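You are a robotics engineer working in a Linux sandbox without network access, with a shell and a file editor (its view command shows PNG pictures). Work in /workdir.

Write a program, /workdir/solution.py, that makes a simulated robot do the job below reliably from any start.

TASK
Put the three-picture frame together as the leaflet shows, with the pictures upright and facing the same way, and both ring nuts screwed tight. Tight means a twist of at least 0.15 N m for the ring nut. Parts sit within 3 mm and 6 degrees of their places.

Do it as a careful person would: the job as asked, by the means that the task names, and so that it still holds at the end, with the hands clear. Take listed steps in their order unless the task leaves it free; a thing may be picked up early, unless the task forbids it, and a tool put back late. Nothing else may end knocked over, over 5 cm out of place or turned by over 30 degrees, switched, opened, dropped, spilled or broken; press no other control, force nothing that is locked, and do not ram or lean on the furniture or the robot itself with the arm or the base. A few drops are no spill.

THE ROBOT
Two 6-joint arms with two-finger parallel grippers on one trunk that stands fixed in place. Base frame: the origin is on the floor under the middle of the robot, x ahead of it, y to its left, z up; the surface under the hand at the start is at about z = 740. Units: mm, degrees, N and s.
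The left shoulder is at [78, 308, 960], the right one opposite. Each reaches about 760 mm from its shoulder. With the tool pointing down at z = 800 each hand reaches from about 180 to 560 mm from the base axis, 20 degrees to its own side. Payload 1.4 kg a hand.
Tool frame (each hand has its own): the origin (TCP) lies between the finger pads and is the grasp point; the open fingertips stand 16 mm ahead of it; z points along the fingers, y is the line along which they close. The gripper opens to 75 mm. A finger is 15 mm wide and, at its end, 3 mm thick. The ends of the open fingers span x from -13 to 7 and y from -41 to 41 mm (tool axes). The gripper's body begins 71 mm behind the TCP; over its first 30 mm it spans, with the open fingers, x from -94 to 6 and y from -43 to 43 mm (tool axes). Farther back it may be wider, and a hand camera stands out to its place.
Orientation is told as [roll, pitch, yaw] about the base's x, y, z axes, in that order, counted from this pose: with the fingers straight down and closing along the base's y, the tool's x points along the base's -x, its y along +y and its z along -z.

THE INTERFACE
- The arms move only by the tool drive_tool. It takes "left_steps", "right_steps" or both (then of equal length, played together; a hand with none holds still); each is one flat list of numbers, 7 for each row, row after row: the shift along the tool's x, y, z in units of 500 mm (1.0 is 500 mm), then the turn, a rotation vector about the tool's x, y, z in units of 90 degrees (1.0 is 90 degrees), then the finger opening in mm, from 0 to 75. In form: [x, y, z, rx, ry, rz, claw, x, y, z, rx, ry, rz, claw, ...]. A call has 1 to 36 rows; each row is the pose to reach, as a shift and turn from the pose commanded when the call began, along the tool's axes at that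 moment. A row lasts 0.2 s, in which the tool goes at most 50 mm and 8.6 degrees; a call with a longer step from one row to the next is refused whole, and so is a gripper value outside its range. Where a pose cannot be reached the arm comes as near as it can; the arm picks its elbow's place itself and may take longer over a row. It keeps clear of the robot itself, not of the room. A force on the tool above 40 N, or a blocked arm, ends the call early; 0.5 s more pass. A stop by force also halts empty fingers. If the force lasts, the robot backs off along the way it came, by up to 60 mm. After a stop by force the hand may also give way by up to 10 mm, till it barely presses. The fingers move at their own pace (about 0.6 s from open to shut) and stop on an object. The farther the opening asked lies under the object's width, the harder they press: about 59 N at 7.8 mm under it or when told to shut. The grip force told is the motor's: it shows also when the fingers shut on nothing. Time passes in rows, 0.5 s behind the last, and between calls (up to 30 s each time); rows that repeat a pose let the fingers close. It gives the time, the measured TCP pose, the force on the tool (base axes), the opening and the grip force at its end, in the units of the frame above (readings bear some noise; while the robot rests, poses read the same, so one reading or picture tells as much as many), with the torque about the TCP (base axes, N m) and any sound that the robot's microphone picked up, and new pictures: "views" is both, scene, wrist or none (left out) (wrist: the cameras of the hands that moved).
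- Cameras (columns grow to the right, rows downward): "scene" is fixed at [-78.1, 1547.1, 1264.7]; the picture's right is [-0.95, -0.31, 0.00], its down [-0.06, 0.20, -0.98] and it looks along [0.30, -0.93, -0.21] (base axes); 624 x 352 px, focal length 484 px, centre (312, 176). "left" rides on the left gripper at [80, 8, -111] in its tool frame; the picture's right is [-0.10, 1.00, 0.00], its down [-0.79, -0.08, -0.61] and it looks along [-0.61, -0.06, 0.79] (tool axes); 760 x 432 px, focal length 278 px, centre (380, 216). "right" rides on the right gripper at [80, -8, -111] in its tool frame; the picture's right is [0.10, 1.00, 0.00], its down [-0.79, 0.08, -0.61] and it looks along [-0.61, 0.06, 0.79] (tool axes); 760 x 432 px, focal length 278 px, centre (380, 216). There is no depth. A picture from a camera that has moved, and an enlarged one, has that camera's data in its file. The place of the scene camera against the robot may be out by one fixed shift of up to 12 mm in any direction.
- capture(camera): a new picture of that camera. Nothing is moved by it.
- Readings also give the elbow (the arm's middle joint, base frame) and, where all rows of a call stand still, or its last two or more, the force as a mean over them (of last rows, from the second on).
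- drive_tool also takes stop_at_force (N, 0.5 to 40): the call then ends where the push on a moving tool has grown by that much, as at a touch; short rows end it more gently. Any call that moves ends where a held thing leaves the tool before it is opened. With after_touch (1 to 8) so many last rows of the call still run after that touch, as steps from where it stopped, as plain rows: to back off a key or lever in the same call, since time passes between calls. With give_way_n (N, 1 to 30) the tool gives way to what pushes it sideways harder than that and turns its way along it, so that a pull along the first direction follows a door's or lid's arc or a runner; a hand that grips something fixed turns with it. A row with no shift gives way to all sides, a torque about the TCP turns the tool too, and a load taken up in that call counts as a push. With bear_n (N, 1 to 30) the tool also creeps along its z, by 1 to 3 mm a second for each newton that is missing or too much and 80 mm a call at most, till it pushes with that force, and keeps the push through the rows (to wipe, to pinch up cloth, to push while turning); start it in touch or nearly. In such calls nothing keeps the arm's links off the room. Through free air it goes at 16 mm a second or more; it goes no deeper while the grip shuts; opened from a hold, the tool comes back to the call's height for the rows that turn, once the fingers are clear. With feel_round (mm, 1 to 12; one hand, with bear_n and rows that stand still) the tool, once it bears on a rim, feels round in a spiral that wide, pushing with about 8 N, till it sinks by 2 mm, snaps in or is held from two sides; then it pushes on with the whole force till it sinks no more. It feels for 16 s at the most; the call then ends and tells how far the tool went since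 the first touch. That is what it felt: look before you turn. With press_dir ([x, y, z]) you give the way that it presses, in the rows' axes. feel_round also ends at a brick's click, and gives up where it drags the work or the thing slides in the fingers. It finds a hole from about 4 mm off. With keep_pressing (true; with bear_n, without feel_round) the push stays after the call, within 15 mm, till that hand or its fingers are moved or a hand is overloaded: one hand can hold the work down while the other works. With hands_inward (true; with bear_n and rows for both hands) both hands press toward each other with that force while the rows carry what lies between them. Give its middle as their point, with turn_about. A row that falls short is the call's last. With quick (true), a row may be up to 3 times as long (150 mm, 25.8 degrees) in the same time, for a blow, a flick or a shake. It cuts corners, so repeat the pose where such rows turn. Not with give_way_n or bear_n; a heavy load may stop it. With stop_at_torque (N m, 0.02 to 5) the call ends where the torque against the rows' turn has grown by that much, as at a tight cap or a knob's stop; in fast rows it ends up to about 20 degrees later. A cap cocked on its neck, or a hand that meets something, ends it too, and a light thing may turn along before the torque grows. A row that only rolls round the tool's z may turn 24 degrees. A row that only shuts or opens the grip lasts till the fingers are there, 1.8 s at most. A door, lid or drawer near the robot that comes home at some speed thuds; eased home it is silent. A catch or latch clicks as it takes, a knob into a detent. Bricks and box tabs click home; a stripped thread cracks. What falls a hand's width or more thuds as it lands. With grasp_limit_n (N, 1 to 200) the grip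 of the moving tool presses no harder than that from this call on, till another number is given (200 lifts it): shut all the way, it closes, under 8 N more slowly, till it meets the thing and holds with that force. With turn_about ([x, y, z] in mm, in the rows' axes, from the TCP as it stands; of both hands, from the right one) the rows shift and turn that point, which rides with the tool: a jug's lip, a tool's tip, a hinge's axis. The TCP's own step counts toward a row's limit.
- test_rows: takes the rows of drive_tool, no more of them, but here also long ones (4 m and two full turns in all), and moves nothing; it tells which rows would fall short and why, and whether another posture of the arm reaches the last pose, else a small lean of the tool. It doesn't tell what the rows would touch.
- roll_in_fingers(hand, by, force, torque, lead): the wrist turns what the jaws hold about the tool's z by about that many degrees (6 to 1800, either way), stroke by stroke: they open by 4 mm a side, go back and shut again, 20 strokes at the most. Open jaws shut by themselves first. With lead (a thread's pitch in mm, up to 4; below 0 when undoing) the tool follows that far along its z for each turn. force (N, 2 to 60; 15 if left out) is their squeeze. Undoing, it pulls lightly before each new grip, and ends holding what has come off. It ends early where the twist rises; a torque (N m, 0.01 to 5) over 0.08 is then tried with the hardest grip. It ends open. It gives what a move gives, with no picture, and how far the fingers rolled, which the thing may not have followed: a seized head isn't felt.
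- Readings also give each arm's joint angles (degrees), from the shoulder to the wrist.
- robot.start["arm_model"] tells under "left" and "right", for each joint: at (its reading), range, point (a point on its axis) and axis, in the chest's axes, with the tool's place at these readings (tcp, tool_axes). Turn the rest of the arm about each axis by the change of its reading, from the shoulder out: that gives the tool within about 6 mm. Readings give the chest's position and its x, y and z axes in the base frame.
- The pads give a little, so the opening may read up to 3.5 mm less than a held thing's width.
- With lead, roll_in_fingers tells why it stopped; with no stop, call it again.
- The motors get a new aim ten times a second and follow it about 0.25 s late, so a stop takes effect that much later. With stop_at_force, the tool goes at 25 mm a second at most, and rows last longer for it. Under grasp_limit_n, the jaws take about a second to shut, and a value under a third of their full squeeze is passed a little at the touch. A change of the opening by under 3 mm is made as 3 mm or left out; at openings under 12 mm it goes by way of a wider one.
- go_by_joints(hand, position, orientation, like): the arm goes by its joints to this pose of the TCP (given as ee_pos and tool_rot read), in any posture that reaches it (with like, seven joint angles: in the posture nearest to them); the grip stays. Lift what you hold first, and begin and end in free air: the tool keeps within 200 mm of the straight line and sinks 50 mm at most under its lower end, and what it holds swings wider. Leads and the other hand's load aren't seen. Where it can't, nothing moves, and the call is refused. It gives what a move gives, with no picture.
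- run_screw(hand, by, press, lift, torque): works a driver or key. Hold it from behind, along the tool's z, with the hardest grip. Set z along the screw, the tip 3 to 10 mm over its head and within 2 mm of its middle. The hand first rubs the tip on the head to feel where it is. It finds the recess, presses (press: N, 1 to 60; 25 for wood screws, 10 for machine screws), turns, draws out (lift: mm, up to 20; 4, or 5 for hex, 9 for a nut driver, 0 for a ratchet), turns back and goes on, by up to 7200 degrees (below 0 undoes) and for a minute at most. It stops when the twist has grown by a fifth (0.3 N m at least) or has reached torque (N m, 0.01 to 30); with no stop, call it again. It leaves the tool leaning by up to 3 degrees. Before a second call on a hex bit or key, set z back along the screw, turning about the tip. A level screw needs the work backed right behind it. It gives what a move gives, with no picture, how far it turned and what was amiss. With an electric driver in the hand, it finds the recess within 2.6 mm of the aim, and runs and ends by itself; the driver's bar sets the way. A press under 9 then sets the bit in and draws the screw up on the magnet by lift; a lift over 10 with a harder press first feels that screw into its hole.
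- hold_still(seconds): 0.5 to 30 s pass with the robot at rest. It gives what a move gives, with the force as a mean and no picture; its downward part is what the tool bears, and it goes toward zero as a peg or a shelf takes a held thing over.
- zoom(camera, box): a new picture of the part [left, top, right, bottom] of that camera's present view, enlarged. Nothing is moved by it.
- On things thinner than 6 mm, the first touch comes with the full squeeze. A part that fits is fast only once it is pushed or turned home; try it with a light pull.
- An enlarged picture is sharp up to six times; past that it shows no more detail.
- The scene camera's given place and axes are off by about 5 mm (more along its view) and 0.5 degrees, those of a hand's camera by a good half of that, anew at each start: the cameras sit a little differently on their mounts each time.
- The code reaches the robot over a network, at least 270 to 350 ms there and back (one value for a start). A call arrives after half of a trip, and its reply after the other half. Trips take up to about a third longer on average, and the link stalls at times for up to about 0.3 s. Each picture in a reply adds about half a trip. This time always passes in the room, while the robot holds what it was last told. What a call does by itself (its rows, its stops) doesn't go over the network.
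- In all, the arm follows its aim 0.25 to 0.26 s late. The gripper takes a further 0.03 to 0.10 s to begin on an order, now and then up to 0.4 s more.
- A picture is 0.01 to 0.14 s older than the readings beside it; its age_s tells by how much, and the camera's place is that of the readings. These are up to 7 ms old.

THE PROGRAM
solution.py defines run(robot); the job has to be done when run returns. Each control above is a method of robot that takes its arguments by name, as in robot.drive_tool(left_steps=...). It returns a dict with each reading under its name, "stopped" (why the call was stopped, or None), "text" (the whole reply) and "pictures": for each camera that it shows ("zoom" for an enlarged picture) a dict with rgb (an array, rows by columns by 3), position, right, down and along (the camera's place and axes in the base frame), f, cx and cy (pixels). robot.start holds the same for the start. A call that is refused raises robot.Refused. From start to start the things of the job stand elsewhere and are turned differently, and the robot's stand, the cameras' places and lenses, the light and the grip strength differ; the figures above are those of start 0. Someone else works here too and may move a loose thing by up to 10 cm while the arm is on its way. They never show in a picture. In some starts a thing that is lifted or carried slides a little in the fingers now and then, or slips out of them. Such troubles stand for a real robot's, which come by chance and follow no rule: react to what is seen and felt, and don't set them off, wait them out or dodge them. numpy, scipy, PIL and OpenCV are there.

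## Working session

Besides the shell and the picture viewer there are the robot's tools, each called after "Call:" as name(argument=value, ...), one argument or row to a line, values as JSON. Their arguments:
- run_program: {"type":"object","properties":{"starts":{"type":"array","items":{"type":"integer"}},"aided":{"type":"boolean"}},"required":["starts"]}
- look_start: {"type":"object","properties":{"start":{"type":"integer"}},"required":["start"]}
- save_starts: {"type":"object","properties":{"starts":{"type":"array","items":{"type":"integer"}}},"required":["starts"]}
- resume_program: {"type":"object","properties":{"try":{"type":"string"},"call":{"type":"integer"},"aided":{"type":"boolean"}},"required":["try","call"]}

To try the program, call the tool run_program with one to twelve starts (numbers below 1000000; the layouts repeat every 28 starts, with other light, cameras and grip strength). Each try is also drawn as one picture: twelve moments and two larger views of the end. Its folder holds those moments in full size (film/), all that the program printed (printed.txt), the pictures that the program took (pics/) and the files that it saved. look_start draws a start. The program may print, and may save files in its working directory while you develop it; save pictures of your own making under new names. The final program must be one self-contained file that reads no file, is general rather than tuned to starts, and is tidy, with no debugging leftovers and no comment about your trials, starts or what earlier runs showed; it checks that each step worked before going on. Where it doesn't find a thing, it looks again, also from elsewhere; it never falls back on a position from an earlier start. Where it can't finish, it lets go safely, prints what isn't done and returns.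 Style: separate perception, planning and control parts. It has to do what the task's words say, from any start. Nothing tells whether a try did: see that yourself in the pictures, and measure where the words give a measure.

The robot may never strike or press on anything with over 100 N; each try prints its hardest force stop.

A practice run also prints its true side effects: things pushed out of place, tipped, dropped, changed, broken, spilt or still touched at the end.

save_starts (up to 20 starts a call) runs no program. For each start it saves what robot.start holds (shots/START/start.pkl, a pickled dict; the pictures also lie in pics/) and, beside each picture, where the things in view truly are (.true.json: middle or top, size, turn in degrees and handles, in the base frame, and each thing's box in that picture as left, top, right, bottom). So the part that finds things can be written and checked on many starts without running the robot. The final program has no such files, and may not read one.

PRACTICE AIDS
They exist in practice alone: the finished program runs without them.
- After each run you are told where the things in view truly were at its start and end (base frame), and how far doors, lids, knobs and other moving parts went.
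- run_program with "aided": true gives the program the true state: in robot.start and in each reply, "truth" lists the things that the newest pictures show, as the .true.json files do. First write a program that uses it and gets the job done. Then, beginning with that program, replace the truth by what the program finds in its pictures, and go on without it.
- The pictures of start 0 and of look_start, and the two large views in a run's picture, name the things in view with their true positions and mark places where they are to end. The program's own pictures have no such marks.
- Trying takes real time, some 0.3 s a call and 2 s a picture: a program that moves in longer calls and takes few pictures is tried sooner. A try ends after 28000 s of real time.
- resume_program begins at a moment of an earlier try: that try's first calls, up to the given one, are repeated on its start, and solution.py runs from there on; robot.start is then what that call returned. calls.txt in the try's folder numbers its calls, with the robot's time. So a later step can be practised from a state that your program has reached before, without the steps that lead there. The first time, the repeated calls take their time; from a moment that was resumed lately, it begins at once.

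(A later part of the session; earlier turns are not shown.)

```bash
cd /workdir; ./nt 018_start10 018_start4 | grep -v 'near\|^take'
```

```text
== 018_start10
move post 0.10 left lean 30 17.90 [465.29 -20.28 767.01] True
  hover [1.00 0.15] 3.19 -> [0.66 0.07] 3.41 [0.25 0.08 0.44] q4 69 [0.53 -0.27]
  PECK c47 [-1.80 -1.45] -1.18 [0.18 -0.58 -0.25]
  seen [-1.77 -1.83] -0.30 [0.22 -0.74 -0.06]
  PECK c50 [-3.73 0.45] -10.53 [-0.02 -0.44 -0.32]
POST -40.55 [0.05 0.36 -1.01 -0.01 1.55 -1.06] ([465.0, -20.0, 810.0], -92.0, 0)
move post 0.58 left lean 10 17.90 [360.17 19.78 740.07] False
put down 5 [-0.40 0.28 -2.31]
move post 0.13 right lean 10 20.00 [465.04 -101.93 767.07] True
  hover [0.87 -1.06] 7.10 -> [0.36 -2.05] 5.67 [-0.11 0.11 -0.17] q4 68 [0.56 0.23]
  hover [0.23 -0.19] 2.61 -> [-0.03 -0.69] 2.21 [0.46 -1.02 -0.41] q4 67 [0.56 0.23]
  hover [-0.19 -0.65] 6.32 -> [-0.47 -0.84] 5.48 [-0.11 -0.08 -0.08] q4 68 [0.56 0.23]
  PECK c91 [-0.10 0.16] -5.77 [0.02 -0.10 -0.17]
  seen [-0.24 -0.18] -4.89 [0.06 -0.11 -0.46]
  PECK c94 [-0.21 0.21] -4.90 [0.07 -0.02 -0.10]
  seen [-0.16 0.56] -4.02 [0.32 0.03 -0.27]
  PECK c97 [-1.64 -0.64] -4.05 [0.18 0.67 -0.20]
  seen [-1.48 -0.43] -3.79 [-0.26 0.62 -0.24]
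felt [-1.70 1.81 -4.85 -0.10 1.53 -0.22]
  hover [-3.96 -0.27] -3.17 -> [-2.84 -0.15] -2.76 [0.23 -0.34 -0.18] q4 70 [0.65 0.25]
  hover [-6.43 -0.26] -2.67 -> [-5.86 -0.78] -2.51 [-0.14 -0.12 -0.18] q4 69 [0.65 0.25]
  hover [-5.03 -0.40] 0.65 -> [-4.39 0.42] 0.80 [0.10 0.08 -0.10] q4 69 [0.65 0.25]
  hover [-3.90 0.54] 2.52 -> [-4.16 0.19] 2.25 [0.01 0.17 0.13] q4 69 [0.65 0.25]
  PECK c112 [-3.32 1.17] -4.17 [-0.09 0.68 0.01]
  seen [-2.93 0.91] -3.56 [-0.20 0.74 -0.04]
  PECK c115 [-3.89 0.66] -4.02 [-0.15 0.69 0.33]
  seen [-3.42 0.82] -3.32 [-0.23 0.77 0.24]
  PECK c118 [-4.29 0.83] -3.56 [-0.18 0.80 -0.21]
  seen [-2.33 2.48] -0.31 [-0.39 0.91 -0.34]
felt [-4.15 3.37 -0.89 -0.29 1.61 -0.51]
  hover [-5.25 3.21] -0.66 -> [-4.08 2.25] -0.47 [0.43 0.11 -0.38] q4 70 [0.65 0.24]
  hover [-12.67 -2.93] -0.69 -> [-13.48 -2.59] -1.68 [0.40 1.27 0.28] q4 69 [0.65 0.24]
  hover [-8.14 0.98] -1.18 -> [-8.32 1.27] -1.72 [-0.09 0.20 0.06] q4 70 [0.65 0.24]
  hover [-7.34 0.84] 1.89 -> [-7.17 1.16] 1.69 [-0.08 0.36 -0.21] q4 69 [0.65 0.24]
  PECK c133 [-7.14 0.92] -3.74 [-0.14 1.20 0.38]
  seen [-5.72 2.57] -0.40 [-0.35 1.40 0.23]
  PECK c136 [-8.14 -0.41] -1.56 [-0.43 1.80 0.20]
  seen [-7.29 0.41] -0.26 [-0.41 1.87 0.07]
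  PECK c139 [-7.54 0.07] -1.50 [-0.36 1.67 -0.16]
  seen [-6.81 0.72] -0.25 [-0.30 1.77 -0.25]
felt [-8.61 1.97 -0.02 0.07 2.10 -0.58]

== 018_start4
move post 0.30 right lean 40 17.90 [514.60 -170.81 766.99] True
  hover [-0.15 0.35] 4.68 -> [0.04 0.04] 4.60 [0.19 0.60 -0.04] q4 109 [0.81 0.19]
  PECK c47 [-4.28 -0.91] -6.48 [0.74 -1.00 -0.19]
  seen [-4.62 -1.22] -5.95 [0.77 -1.10 -0.22]
  PECK c50 [-3.96 -1.27] -6.55 [0.71 -0.93 -0.49]
POST -40.55 [-0.22 0.15 -0.15 -0.02 0.78 0.28] ([515.0, -170.0, 810.0], -90.0, 0)
move post 0.58 left lean 20 17.90 [410.02 -60.73 739.95] False
put down 5 [0.29 -1.79 -0.23]
move post 0.12 right lean 10 20.00 [514.98 -252.34 767.05] True
ROUTE short 2.61
  hover [-0.37 0.09] 7.38 -> [-0.05 0.26] 6.84 [0.14 0.21 -0.39] q4 69 [0.66 0.14]
  PECK c85 [0.07 -0.79] -3.41 [-0.16 0.33 -0.41]
  seen [2.45 -1.30] -0.46 [-0.13 0.18 -0.46]
  PECK c88 [0.09 -0.35] -1.49 [-0.68 0.35 -0.11]
  seen [1.09 -0.41] -0.39 [-0.70 0.26 -0.13]
  PECK c91 [-1.14 0.23] -1.26 [-0.46 0.68 0.12]
  seen [0.10 -0.05] -0.38 [-0.48 0.59 0.15]
felt [-0.87 -0.28 -1.32 -0.54 1.05 0.17]
  hover [-1.97 -0.74] 0.52 -> [-2.59 -2.18] -0.89 [-0.73 -0.53 0.14] q4 71 [0.74 0.17]
  hover [-6.63 -1.48] -0.03 -> [-6.87 -2.47] -1.11 [-0.38 -0.29 -0.06] q4 69 [0.74 0.17]
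  hover [-4.40 -1.83] 0.03 -> [-4.37 -2.27] -0.65 [-0.49 -0.57 -0.12] q4 70 [0.74 0.17]
  hover [-2.62 -1.34] 3.20 -> [-2.84 -1.28] 2.61 [-0.32 0.01 -0.17] q4 70 [0.74 0.17]
  PECK c106 [-0.67 -0.89] -3.42 [-0.55 0.25 -0.13]
  seen [1.42 -0.76] -0.57 [-0.53 0.36 -0.07]
  PECK c109 [-2.05 -1.08] -1.49 [-0.99 0.67 -0.12]
  seen [-0.99 -2.97] -0.53 [-1.17 0.83 0.11]
  PECK c112 [-2.76 -0.23] -10.68 [-0.24 0.33 -0.08]
POST -121.60 [0.27 1.79 -0.77 0.70 0.08 0.18] ([514.0, -251.0, 810.0], 90.0, 0)
move post 0.46 left lean 20 17.90 [409.69 -60.42 740.02] False
put down 5 [-0.49 -0.41 -1.24]
move post 0.01 right lean 20 17.90 [514.73 -89.75 767.00] True
  hover [1.15 0.62] 7.17 -> [1.69 0.82] 7.29 [-0.04 0.50 -0.15] q4 69 [0.62 0.28]
  hover [0.05 -0.13] 4.67 -> [0.10 -0.00] 3.55 [-0.12 0.74 -0.19] q4 69 [0.62 0.28]
  PECK c153 [-2.82 -0.94] -6.82 [0.35 -0.52 -0.21]
POST 40.55 [0.75 -0.08 -0.12 -0.04 -0.47 -0.43] ([515.0, -89.0, 810.0], -90.0, 0)
move post 0.90 left lean 40 20.00 [514.77 -8.58 767.01] True
ROUTE short 9.60
  hover [0.94 -1.91] 6.07 -> [0.80 -1.37] 5.98 [-0.12 0.46 0.06] q4 54 [0.30 -0.46]
  hover [-0.74 2.47] 1.26 -> [-0.58 2.92] 1.35 [0.12 0.36 -0.15] q4 54 [0.30 -0.46]
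  hover [-0.97 1.76] 4.02 -> [-1.01 3.47] 3.15 [-0.65 0.23 -0.26] q4 54 [0.30 -0.46]
  hover [0.86 0.46] 7.80 -> [0.92 0.93] 7.49 [-0.03 0.13 -0.08] q4 53 [0.30 -0.46]
  PECK c181 [-1.55 -0.68] -2.87 [-0.42 -0.35 0.14]
  seen [-0.96 -2.75] -0.37 [-0.17 -0.41 0.23]
  PECK c184 [-0.60 -0.01] -1.24 [-1.11 -0.33 0.09]
  seen [-0.48 -0.96] -0.11 [-1.19 -0.32 0.20]
  PECK c187 [-1.05 -0.36] -0.80 [-0.59 -0.58 -0.08]
  seen [-0.64 -0.92] -0.14 [-0.48 -0.57 -0.03]
felt [4.52 -2.77 -2.51 -4.23 -4.17 -1.87]
  hover [-3.53 1.95] -0.70 -> [-3.86 0.87] -1.19 [-1.28 -3.22 -0.45] q4 66 [0.38 -0.49]
  hover [-1.20 3.17] -10.65 -> [-1.75 2.55] -10.89 [-0.58 -1.83 -0.18] q4 66 [0.38 -0.49]
  hover [-0.14 4.51] -10.81 -> [-1.77 3.39] -11.19 [-0.85 -2.05 -0.13] q4 67 [0.38 -0.49]
  hover [-2.39 2.05] -11.99 -> [-1.68 2.14] -11.22 [-1.12 -1.26 -0.08] q4 67 [0.38 -0.49]
  PECK c202 [-1.94 1.74] -12.37 [-1.86 -1.88 -0.09]
POST 121.60 [0.59 0.41 1.60 -0.94 -6.49 -0.28] ([510.0, -5.0, 811.0], -90.0, 8)
CHECKPOINT posts call 205
move picture 0.12 right lean 25 70.00 [515.01 -129.85 809.08] True
  hover [0.32 -0.46] 10.98 -> [-0.57 -0.00] 11.89 [0.33 -1.81 -0.42] q4 103 [0.63 0.02]
  hover [-0.06 1.75] 6.09 -> [-0.06 2.20] 5.79 [-0.07 0.34 -0.02] q4 101 [0.63 0.02]
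  hover [-0.75 1.44] 7.20 -> [-0.49 1.59] 7.35 [0.16 -0.15 0.04] q4 101 [0.63 0.02]
  hover [-0.66 1.25] 5.46 -> [-0.51 1.38] 5.51 [-0.02 0.06 0.29] q4 101 [0.63 0.02]
  PECK c232 [-8.08 -1.86] -1.09 [0.92 -2.08 -0.01]
  seen [-7.97 -1.02] -0.54 [0.96 -2.27 -0.06]
  PECK c235 [-10.09 -2.64] -4.21 [0.94 -1.76 0.27]
  seen [-10.43 -5.42] -3.73 [1.13 -1.82 0.30]
  PECK c238 [-10.00 -1.10] -0.62 [0.38 -2.50 0.38]
  seen [-9.81 1.00] -0.28 [0.25 -2.69 0.24]
  hover [-0.73 -0.20] 7.49 -> [0.06 -0.46] 7.44 [0.18 -0.27 0.04] q4 100 [0.63 0.02]
  PECK c245 [-5.48 -0.95] -9.30 [0.41 -0.67 0.18]
  grooves [0.02 5.08 86.00] [0.13 -5.90 86.00] [-0.43 0.20] [-0.12 0.08]
  grooves [0.58 5.84 86.00] [0.84 -5.60 86.00] [0.17 -1.01] [0.13 -1.86]
card in [0.36 0.57 35.10 0.21 -0.22 0.09]
CARD 0 [-0.01 -0.00 0.87 0.01 -0.72 -0.02] [0.01 0.27] [-0.14 0.18]
move picture 0.13 right lean 30 70.00 [514.72 -48.90 809.00] True
  hover [0.73 -1.31] 8.99 -> [1.50 -1.32] 9.20 [0.20 -0.40 -0.18] q4 95 [0.57 0.06]
  hover [-0.12 1.89] 4.98 -> [-0.15 2.12] 5.06 [0.01 0.35 -0.16] q4 95 [0.57 0.06]
  hover [-1.42 1.07] 5.24 -> [-1.34 1.57] 5.08 [0.15 0.28 -0.20] q4 94 [0.57 0.06]
  hover [-1.33 0.80] 6.16 -> [-1.08 0.64] 6.40 [0.39 0.05 -0.17] q4 95 [0.57 0.06]
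  PECK c278 [-9.47 -4.21] -4.08 [0.81 -2.17 -0.19]
  seen [-9.15 -3.96] -3.07 [0.86 -2.25 -0.17]
  PECK c281 [-2.12 -1.48] -8.26 [0.06 -0.57 0.32]
  grooves [-0.05 5.36 86.00] [-0.42 -5.60 86.00] [-0.42 -1.65] [-0.22 -1.61]
  grooves [0.56 5.18 86.00] [0.07 -5.85 86.00] [0.13 -0.59] [0.27 -0.31]
card in [1.61 0.55 36.29 0.36 -0.50 0.18]
CARD 81.10 [0.21 0.00 0.86 -0.11 -0.76 0.52] [-0.07 0.49] [-0.11 0.20]
move picture 0.13 right lean 30 70.00 [513.65 -211.18 809.04] True
  hover [-1.04 -0.15] 6.58 -> [-0.84 -0.04] 6.44 [0.11 -0.29 -0.32] q4 115 [0.67 -0.04]
  PECK c305 [-7.62 -1.27] -4.10 [0.64 -1.44 -0.28]
  seen [-7.43 -0.94] -4.84 [0.71 -1.55 -0.17]
  PECK c308 [-10.53 -1.78] -4.54 [0.84 -2.25 -0.29]
  seen [-9.20 -1.24] -6.91 [0.68 -2.21 -0.00]
  PECK c311 [-8.94 -1.81] -6.37 [0.71 -1.58 0.12]
  seen [-12.00 -2.71] -5.38 [0.75 -1.82 0.02]
  hover [-0.60 0.03] 5.92 -> [-1.61 -0.74] 5.14 [0.17 0.04 -0.31] q4 114 [0.67 -0.04]
  hover [-0.38 2.67] 5.14 -> [-0.81 3.51] 4.51 [-0.24 0.33 -0.28] q4 114 [0.67 -0.04]
  hover [0.13 0.84] 6.47 -> [-0.18 0.44] 6.32 [-0.08 0.16 -0.00] q4 114 [0.67 -0.04]
  PECK c324 [-6.90 -1.34] -1.18 [0.38 -2.13 0.26]
  seen [-5.57 -0.83] 0.07 [0.33 -1.99 0.18]
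  PECK c328 [-8.27 0.86] -0.47 [0.34 -2.34 0.18]
  seen [-7.48 1.50] 0.20 [0.36 -2.56 0.04]
  PECK c332 [-7.63 -0.87] -2.66 [0.20 -1.95 0.40]
  seen [-7.01 -0.71] -2.45 [0.11 -1.85 0.44]
  hover [-0.18 -0.03] 7.59 -> [-1.06 -0.74] 8.22 [-0.27 -0.21 0.10] q4 114 [0.67 -0.04]
  hover [-2.12 1.24] 5.62 -> [-2.27 1.82] 5.49 [0.13 0.17 -0.06] q4 114 [0.67 -0.04]
  hover [0.12 0.68] 7.39 -> [-0.04 0.93] 7.45 [0.15 -0.04 0.08] q4 114 [0.67 -0.04]
  PECK c345 [-6.79 -1.89] -3.14 [0.44 -1.55 0.45]
  seen [-6.32 -1.72] -2.81 [0.37 -1.56 0.48]
  PECK c348 [-7.50 -0.99] -2.98 [0.43 -1.92 0.49]
  seen [-6.97 -0.96] -2.81 [0.35 -1.89 0.52]
  PECK c351 [-7.88 0.33] 0.13 [0.39 -2.50 0.52]
  seen [-7.54 0.97] 0.56 [0.43 -2.72 0.42]
  hover [-1.39 -0.70] 6.89 -> [-2.13 -2.69] 8.31 [0.30 -0.04 -0.04] q4 114 [0.68 -0.04]
  hover [-0.73 1.37] 5.48 -> [-0.76 1.79] 6.13 [-0.21 0.07 0.14] q4 115 [0.68 -0.04]
  hover [-0.18 1.56] 6.14 -> [-0.30 1.38] 6.44 [-0.14 0.19 0.31] q4 115 [0.68 -0.04]
  hover [-0.26 0.93] 7.01 -> [-0.39 0.89] 7.55 [-0.19 0.06 0.40] q4 115 [0.68 -0.04]
  PECK c367 [-7.40 -0.38] 1.08 [0.45 -2.34 0.07]
  seen [-7.01 0.46] 0.63 [0.44 -2.53 -0.02]
  PECK c371 [-6.97 -0.36] -2.91 [0.49 -1.94 0.21]
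  seen [-6.30 -0.58] -2.99 [0.47 -1.71 0.24]
  PECK c374 [-7.33 0.39] 0.30 [0.43 -2.54 0.20]
  seen [-7.08 0.87] 0.63 [0.43 -2.74 0.21]
  v115 r post z2.1 sup 0.43 30 LOST [-2.57 0.4   v120 r post z2.0 sup 0.45 33 LOST [1.46 -3.1   v152 r post z2.0 sup 0.47 35 LOST [-0.79 0.3   v174 r post z2.1 sup 0.54 33 LOST [1.44 0.70   v219 r post z1.9 sup 0.44 34 LOST [-0.73 0.7   v222 r post z2.0 sup 0.37 35 LOST [-1.10 0.4   v225 r post z1.9 sup 0.44 36 LOST [-0.45 0.5   v228 r post z1.9 sup 0.42 36 LOST [0.21 0.79
```

```bash
cd /workdir && ls && wc -l src/*.py && cat mk.sh nt && cat src/p10_geom.py
```

```text
dev
dump.py
k0.py
lib0.py
mk.sh
mont.py
nt
pics
runs
shots
solution.py
src
start0
t.py
view
   33 src/dev_base.py
   46 src/dev_collect.py
   18 src/dev_j.py
   19 src/dev_post.py
   51 src/dev_truth.py
   55 src/off.py
  208 src/p10_geom.py
  262 src/p20_fit.py
  132 src/p30_parts.py
  183 src/p50_map.py
  160 src/p60_plan.py
   22 src/p61_grips.py
  147 src/p70_ctrl.py
  165 src/p80_skills.py
  103 src/p90_job.py
 1604 total
#!/bin/bash
cat src/p[0-9]*.py > solution.py
if [ -n "$1" ]; then cat src/dev_base.py "$@" >> solution.py; fi
python3 -c "import solution"
#!/bin/bash
for d in "$@"; do echo "== $d"; grep -v '^  v.*\] sd' runs/$d/notes.txt | cut -c1-${W:-130}; grep LOST runs/$d/notes.txt | cut -c1-46 | paste -sd' '; done
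"""Assembles the three-picture frame with two soft arms, guided by the hand cameras.

Units are mm and degrees. A pose is a 4 x 4 matrix, in the base frame unless its name says otherwise; most of the
geometry also takes stacks of poses. A nudge is a six-vector: a shift and a rotation vector along a pose's own axes.
"""
import itertools
from collections import namedtuple
from functools import cached_property

import cv2
import numpy as np
from scipy.linalg import block_diag
from scipy.spatial.transform import Rotation

# ======================================================================================================================
# Geometry
# ======================================================================================================================

EX, EY, EZ = np.eye(3)


def pose(p=(0, 0, 0), R=np.eye(3)):
    p, R = np.asarray(p, float), np.asarray(R, float)
    T = np.zeros(np.broadcast_shapes(p.shape[:-1], R.shape[:-2]) + (4, 4))
    T[..., :3, :3], T[..., :3, 3], T[..., 3, 3] = R, p, 1
    return T


def shift(x=0.0, y=0.0, z=0.0):
    return pose(np.stack(np.broadcast_arrays(x, y, z), -1))


def turn(axis, degrees):
    """A pure rotation about the axis 0, 1 or 2."""
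    c, s = np.cos(np.radians(degrees)), np.sin(np.radians(degrees))
    i, j = (axis + 1) % 3, (axis + 2) % 3
    T = pose(np.zeros(np.shape(degrees) + (3,)))
    T[..., i, i], T[..., i, j], T[..., j, i], T[..., j, j] = c, -s, s, c
    return T


def inv(T):
    R = np.swapaxes(T[..., :3, :3], -1, -2)
    return pose(-(R @ T[..., :3, 3:])[..., 0], R)


def apply(T, points):
    moved = np.asarray(points, float) @ np.swapaxes(T[..., :3, :3], -1, -2)
    return moved + (T[..., None, :3, 3] if T.ndim > 2 else T[:3, 3])


def nudge(d):
    d = np.asarray(d, float)
    return pose(d[..., :3], Rotation.from_rotvec(d[..., 3:], degrees=True).as_matrix())


def offset(A, B):
    """The nudge that takes A to B."""
    D = inv(A) @ B
    return np.concatenate([D[..., :3, 3], Rotation.from_matrix(D[..., :3, :3]).as_rotvec(degrees=True)], -1)


def adjoint(T):
    """Turns a nudge of the pose T into the same motion as a nudge of the frame that T is given in."""
    R, p = T[:3, :3], T[:3, 3]
    return np.block([[R, np.radians(np.cross(p, R.T).T)], [np.zeros((3, 3)), R]])


def spread(*sigmas):
    return np.diag(np.square(np.hstack(sigmas).astype(float)))


def unit(v):
    return v / np.maximum(np.linalg.norm(v, axis=-1, keepdims=True), 1e-9)


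def tilt_of(T):
    return np.degrees(np.arccos(np.clip(T[..., 2, 2], -1, 1)))


def wrap(degrees, period=360.0):
    return (degrees + period / 2) % period - period / 2


def corners_of(box):
    return np.array(list(itertools.product(*np.transpose(box))), float)


def stack(poses):
    return np.concatenate([np.reshape(T, (-1, 4, 4)) for T in poses])


# ======================================================================================================================
# The robot's build
# ======================================================================================================================

SENSE = {"left": -1, "right": 1}
FINGERS_DOWN = turn(1, 180)
JOINT_AXES = (2, 1, 1, 1, 0, 2)
JOINT_ZEROS = np.array([0, 0, 90, 90, 90, 0])
JOINT_PLACES = np.array([(0, 0, 0), (20, 0, 0), (0, 0, 264), (245, 0, 60), (0, 0, -74), (0, 0, 0)], float)
JOINT_RANGES = np.array([(-140, -80, 26, -83, 8, -112), (165, 110, 168, 83, 172, 112)], float)
FLANGE = shift(-44, 0, -166.3) @ FINGERS_DOWN
LINK_WEIGHTS = np.array([0, 11.8, 9.8, 4.4, 3.9, 6.9])
LINK_MIDDLES = np.array([(0, 0, 0), (0, 0, 132), (125, 0, 55), (20, 0, -50), (0, 0, -35), (-10, 0, -70)], float)
WIDEST = 75.0


def shoulder(side):
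    return np.array([60.0, -300.0 * SENSE[side], 960.0])


def joint_senses(side):
    s = SENSE[side]
    return np.array([s, 1, 1, 1, -s, -s])


def joint_turns(side, q):
    angles = (np.asarray(q, float) - JOINT_ZEROS) * joint_senses(side)
    return [turn(axis, angles[..., k]) for k, axis in enumerate(JOINT_AXES)]


def links(side, q, seats=pose(JOINT_PLACES)):
    """The poses of the six joints and, last, of the tool; `seats` tells how each joint sits on the one before."""
    poses = [pose(shoulder(side))]
    for seat, rotation in zip(seats, joint_turns(side, q)):
        poses.append(poses[-1] @ seat @ rotation)
    return np.stack(poses[1:] + [poses[-1] @ FLANGE], -3)


def tool_at(side, q):
    return links(side, q)[..., 6, :, :]


def joints_for(side, T, loosely=False):
    """The joint angles, elbow up, that give the tool this pose. Where there are none within the ranges: NaN, or
    with `loosely` some that come near it."""
    wrist = T @ inv(FLANGE)
    x, y, z = np.moveaxis(wrist[..., :3, 3] - shoulder(side), -1, 0)
    azimuth = np.degrees(np.arctan2(y, x))
    R = turn(2, -azimuth) @ wrist
    pitch = np.arctan2(R[..., 0, 2], R[..., 2, 2])
    out, up = np.hypot(x, y) - 20 + 74 * np.sin(pitch), z + 74 * np.cos(pitch)
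    upper, fore = 264, np.hypot(245, 60)
    bend = (out ** 2 + up ** 2 - upper ** 2 - fore ** 2) / (2 * upper * fore)
    bend = np.arccos(np.clip(bend, -1, 1))
    lift = np.arctan2(out, up) - np.arctan2(fore * np.sin(bend), upper + fore * np.cos(bend))
    elbow = bend + np.arctan2(60, 245)
    angles = np.stack([np.radians(azimuth), lift, elbow - np.pi / 2, pitch + np.pi / 2 - lift - elbow,
                       np.arcsin(np.clip(-R[..., 1, 2], -1, 1)), np.arctan2(R[..., 1, 0], R[..., 1, 1])], -1)
    q = np.degrees(angles) * joint_senses(side) + JOINT_ZEROS
    allowed = np.all((q >= JOINT_RANGES[0]) & (q <= JOINT_RANGES[1]), -1)
    return np.where(allowed[..., None] | loosely, q, np.nan)


def joint_jacobian(side, q):
    """The nudge of the tool for one degree of each joint."""
    poses = links(side, q)
    return np.stack([adjoint(inv(poses[6]) @ poses[k])[:, 3 + axis] for k, axis in enumerate(JOINT_AXES)], 1) * joint_senses(side)


def weight_torques(side, q):
    """Roughly the torques, in N m, with which the arm's own weight loads its joints."""
    poses = links(side, q)[..., :6, :3, :]
    middles = (poses[..., :3] @ LINK_MIDDLES[..., None])[..., 0] + poses[..., 3]
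    torques = []
    for k, axis in enumerate(JOINT_AXES):
        lever = ((middles[..., k:, :] - poses[..., k:k + 1, :, 3]) * LINK_WEIGHTS[k:, None]).sum(-2) / 1000
        torques.append((np.cross(lever, -EZ) * poses[..., k, :, axis]).sum(-1))
    return np.stack(torques, -1) * joint_senses(side)


def camera_mount(side):
    """The hand camera's drawn pose on the tool; its axes are the picture's right, its down and the way it looks."""
    s = -SENSE[side]
    axes = np.array([[-0.0975 * s, 0.995, 0], [-0.786, -0.077 * s, -0.613], [-0.61, -0.06 * s, 0.79]]).T
    return pose((80, 8 * s, -111), Rotation.from_matrix(axes).as_matrix())


def finger_section(z):
    """A finger's far end along the tool's x, and its thickness, at this height along the tool's z."""
    return np.interp(z, (-56, -44, -28, -8, 16), (-94, -94, -52, -30, -7)), np.interp(z, (-56, -20, -8, 16), (25, 10, 6.5, 3))


def gripper_boxes(opening):
    """Boxes in the tool frame that enclose the hand, apart from its camera."""
    boxes = [((-94, -max(43, opening / 2 + 25), -101), (7, max(43, opening / 2 + 25), -50)), ((-82, -38, -200), (-6, 38, -101))]
    levels = (16, 12, 8, 4, 0, -6, -12, -20, -28, -36, -50)
    for front, back in zip(levels, levels[1:]):
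        far, thickness = finger_section(back)
        boxes += [((far, opening / 2, back), (7, opening / 2 + thickness, front)),
                  ((far, -opening / 2 - thickness, back), (7, -opening / 2, front))]
    return np.array(boxes, float)


def gripper_balls(opening):
    """Balls (x, y, z, radius) in the tool frame that stand for the whole hand in clearance checks."""
    balls = []
    for z in (16, 12, 8, 4, 0, -5, -10, -16, -22, -28, -34, -39, -44, -50):
        far, thickness = finger_section(z)
        across = (far, 7) if z < 16 else (far, -2.5, 2.5, 7)
        balls += [(x, s * y, z, 0) for x in across for y in (opening / 2, opening / 2 + thickness) for s in (-1, 1)]
    balls += [(x, y, z, 8) for x in np.linspace(-88, 0, 7) for y in np.linspace(-37, 37, 6) for z in (-60, -90)]
    balls += [(x, 0, -122, r) for x, r in ((88, 22), (60, 16), (35, 16), (10, 16))]
    balls += [(-44, 0, -120, 36), (-44, 0, -166, 48), (-44, 0, -215, 48)]
    return np.array(balls, float)
```

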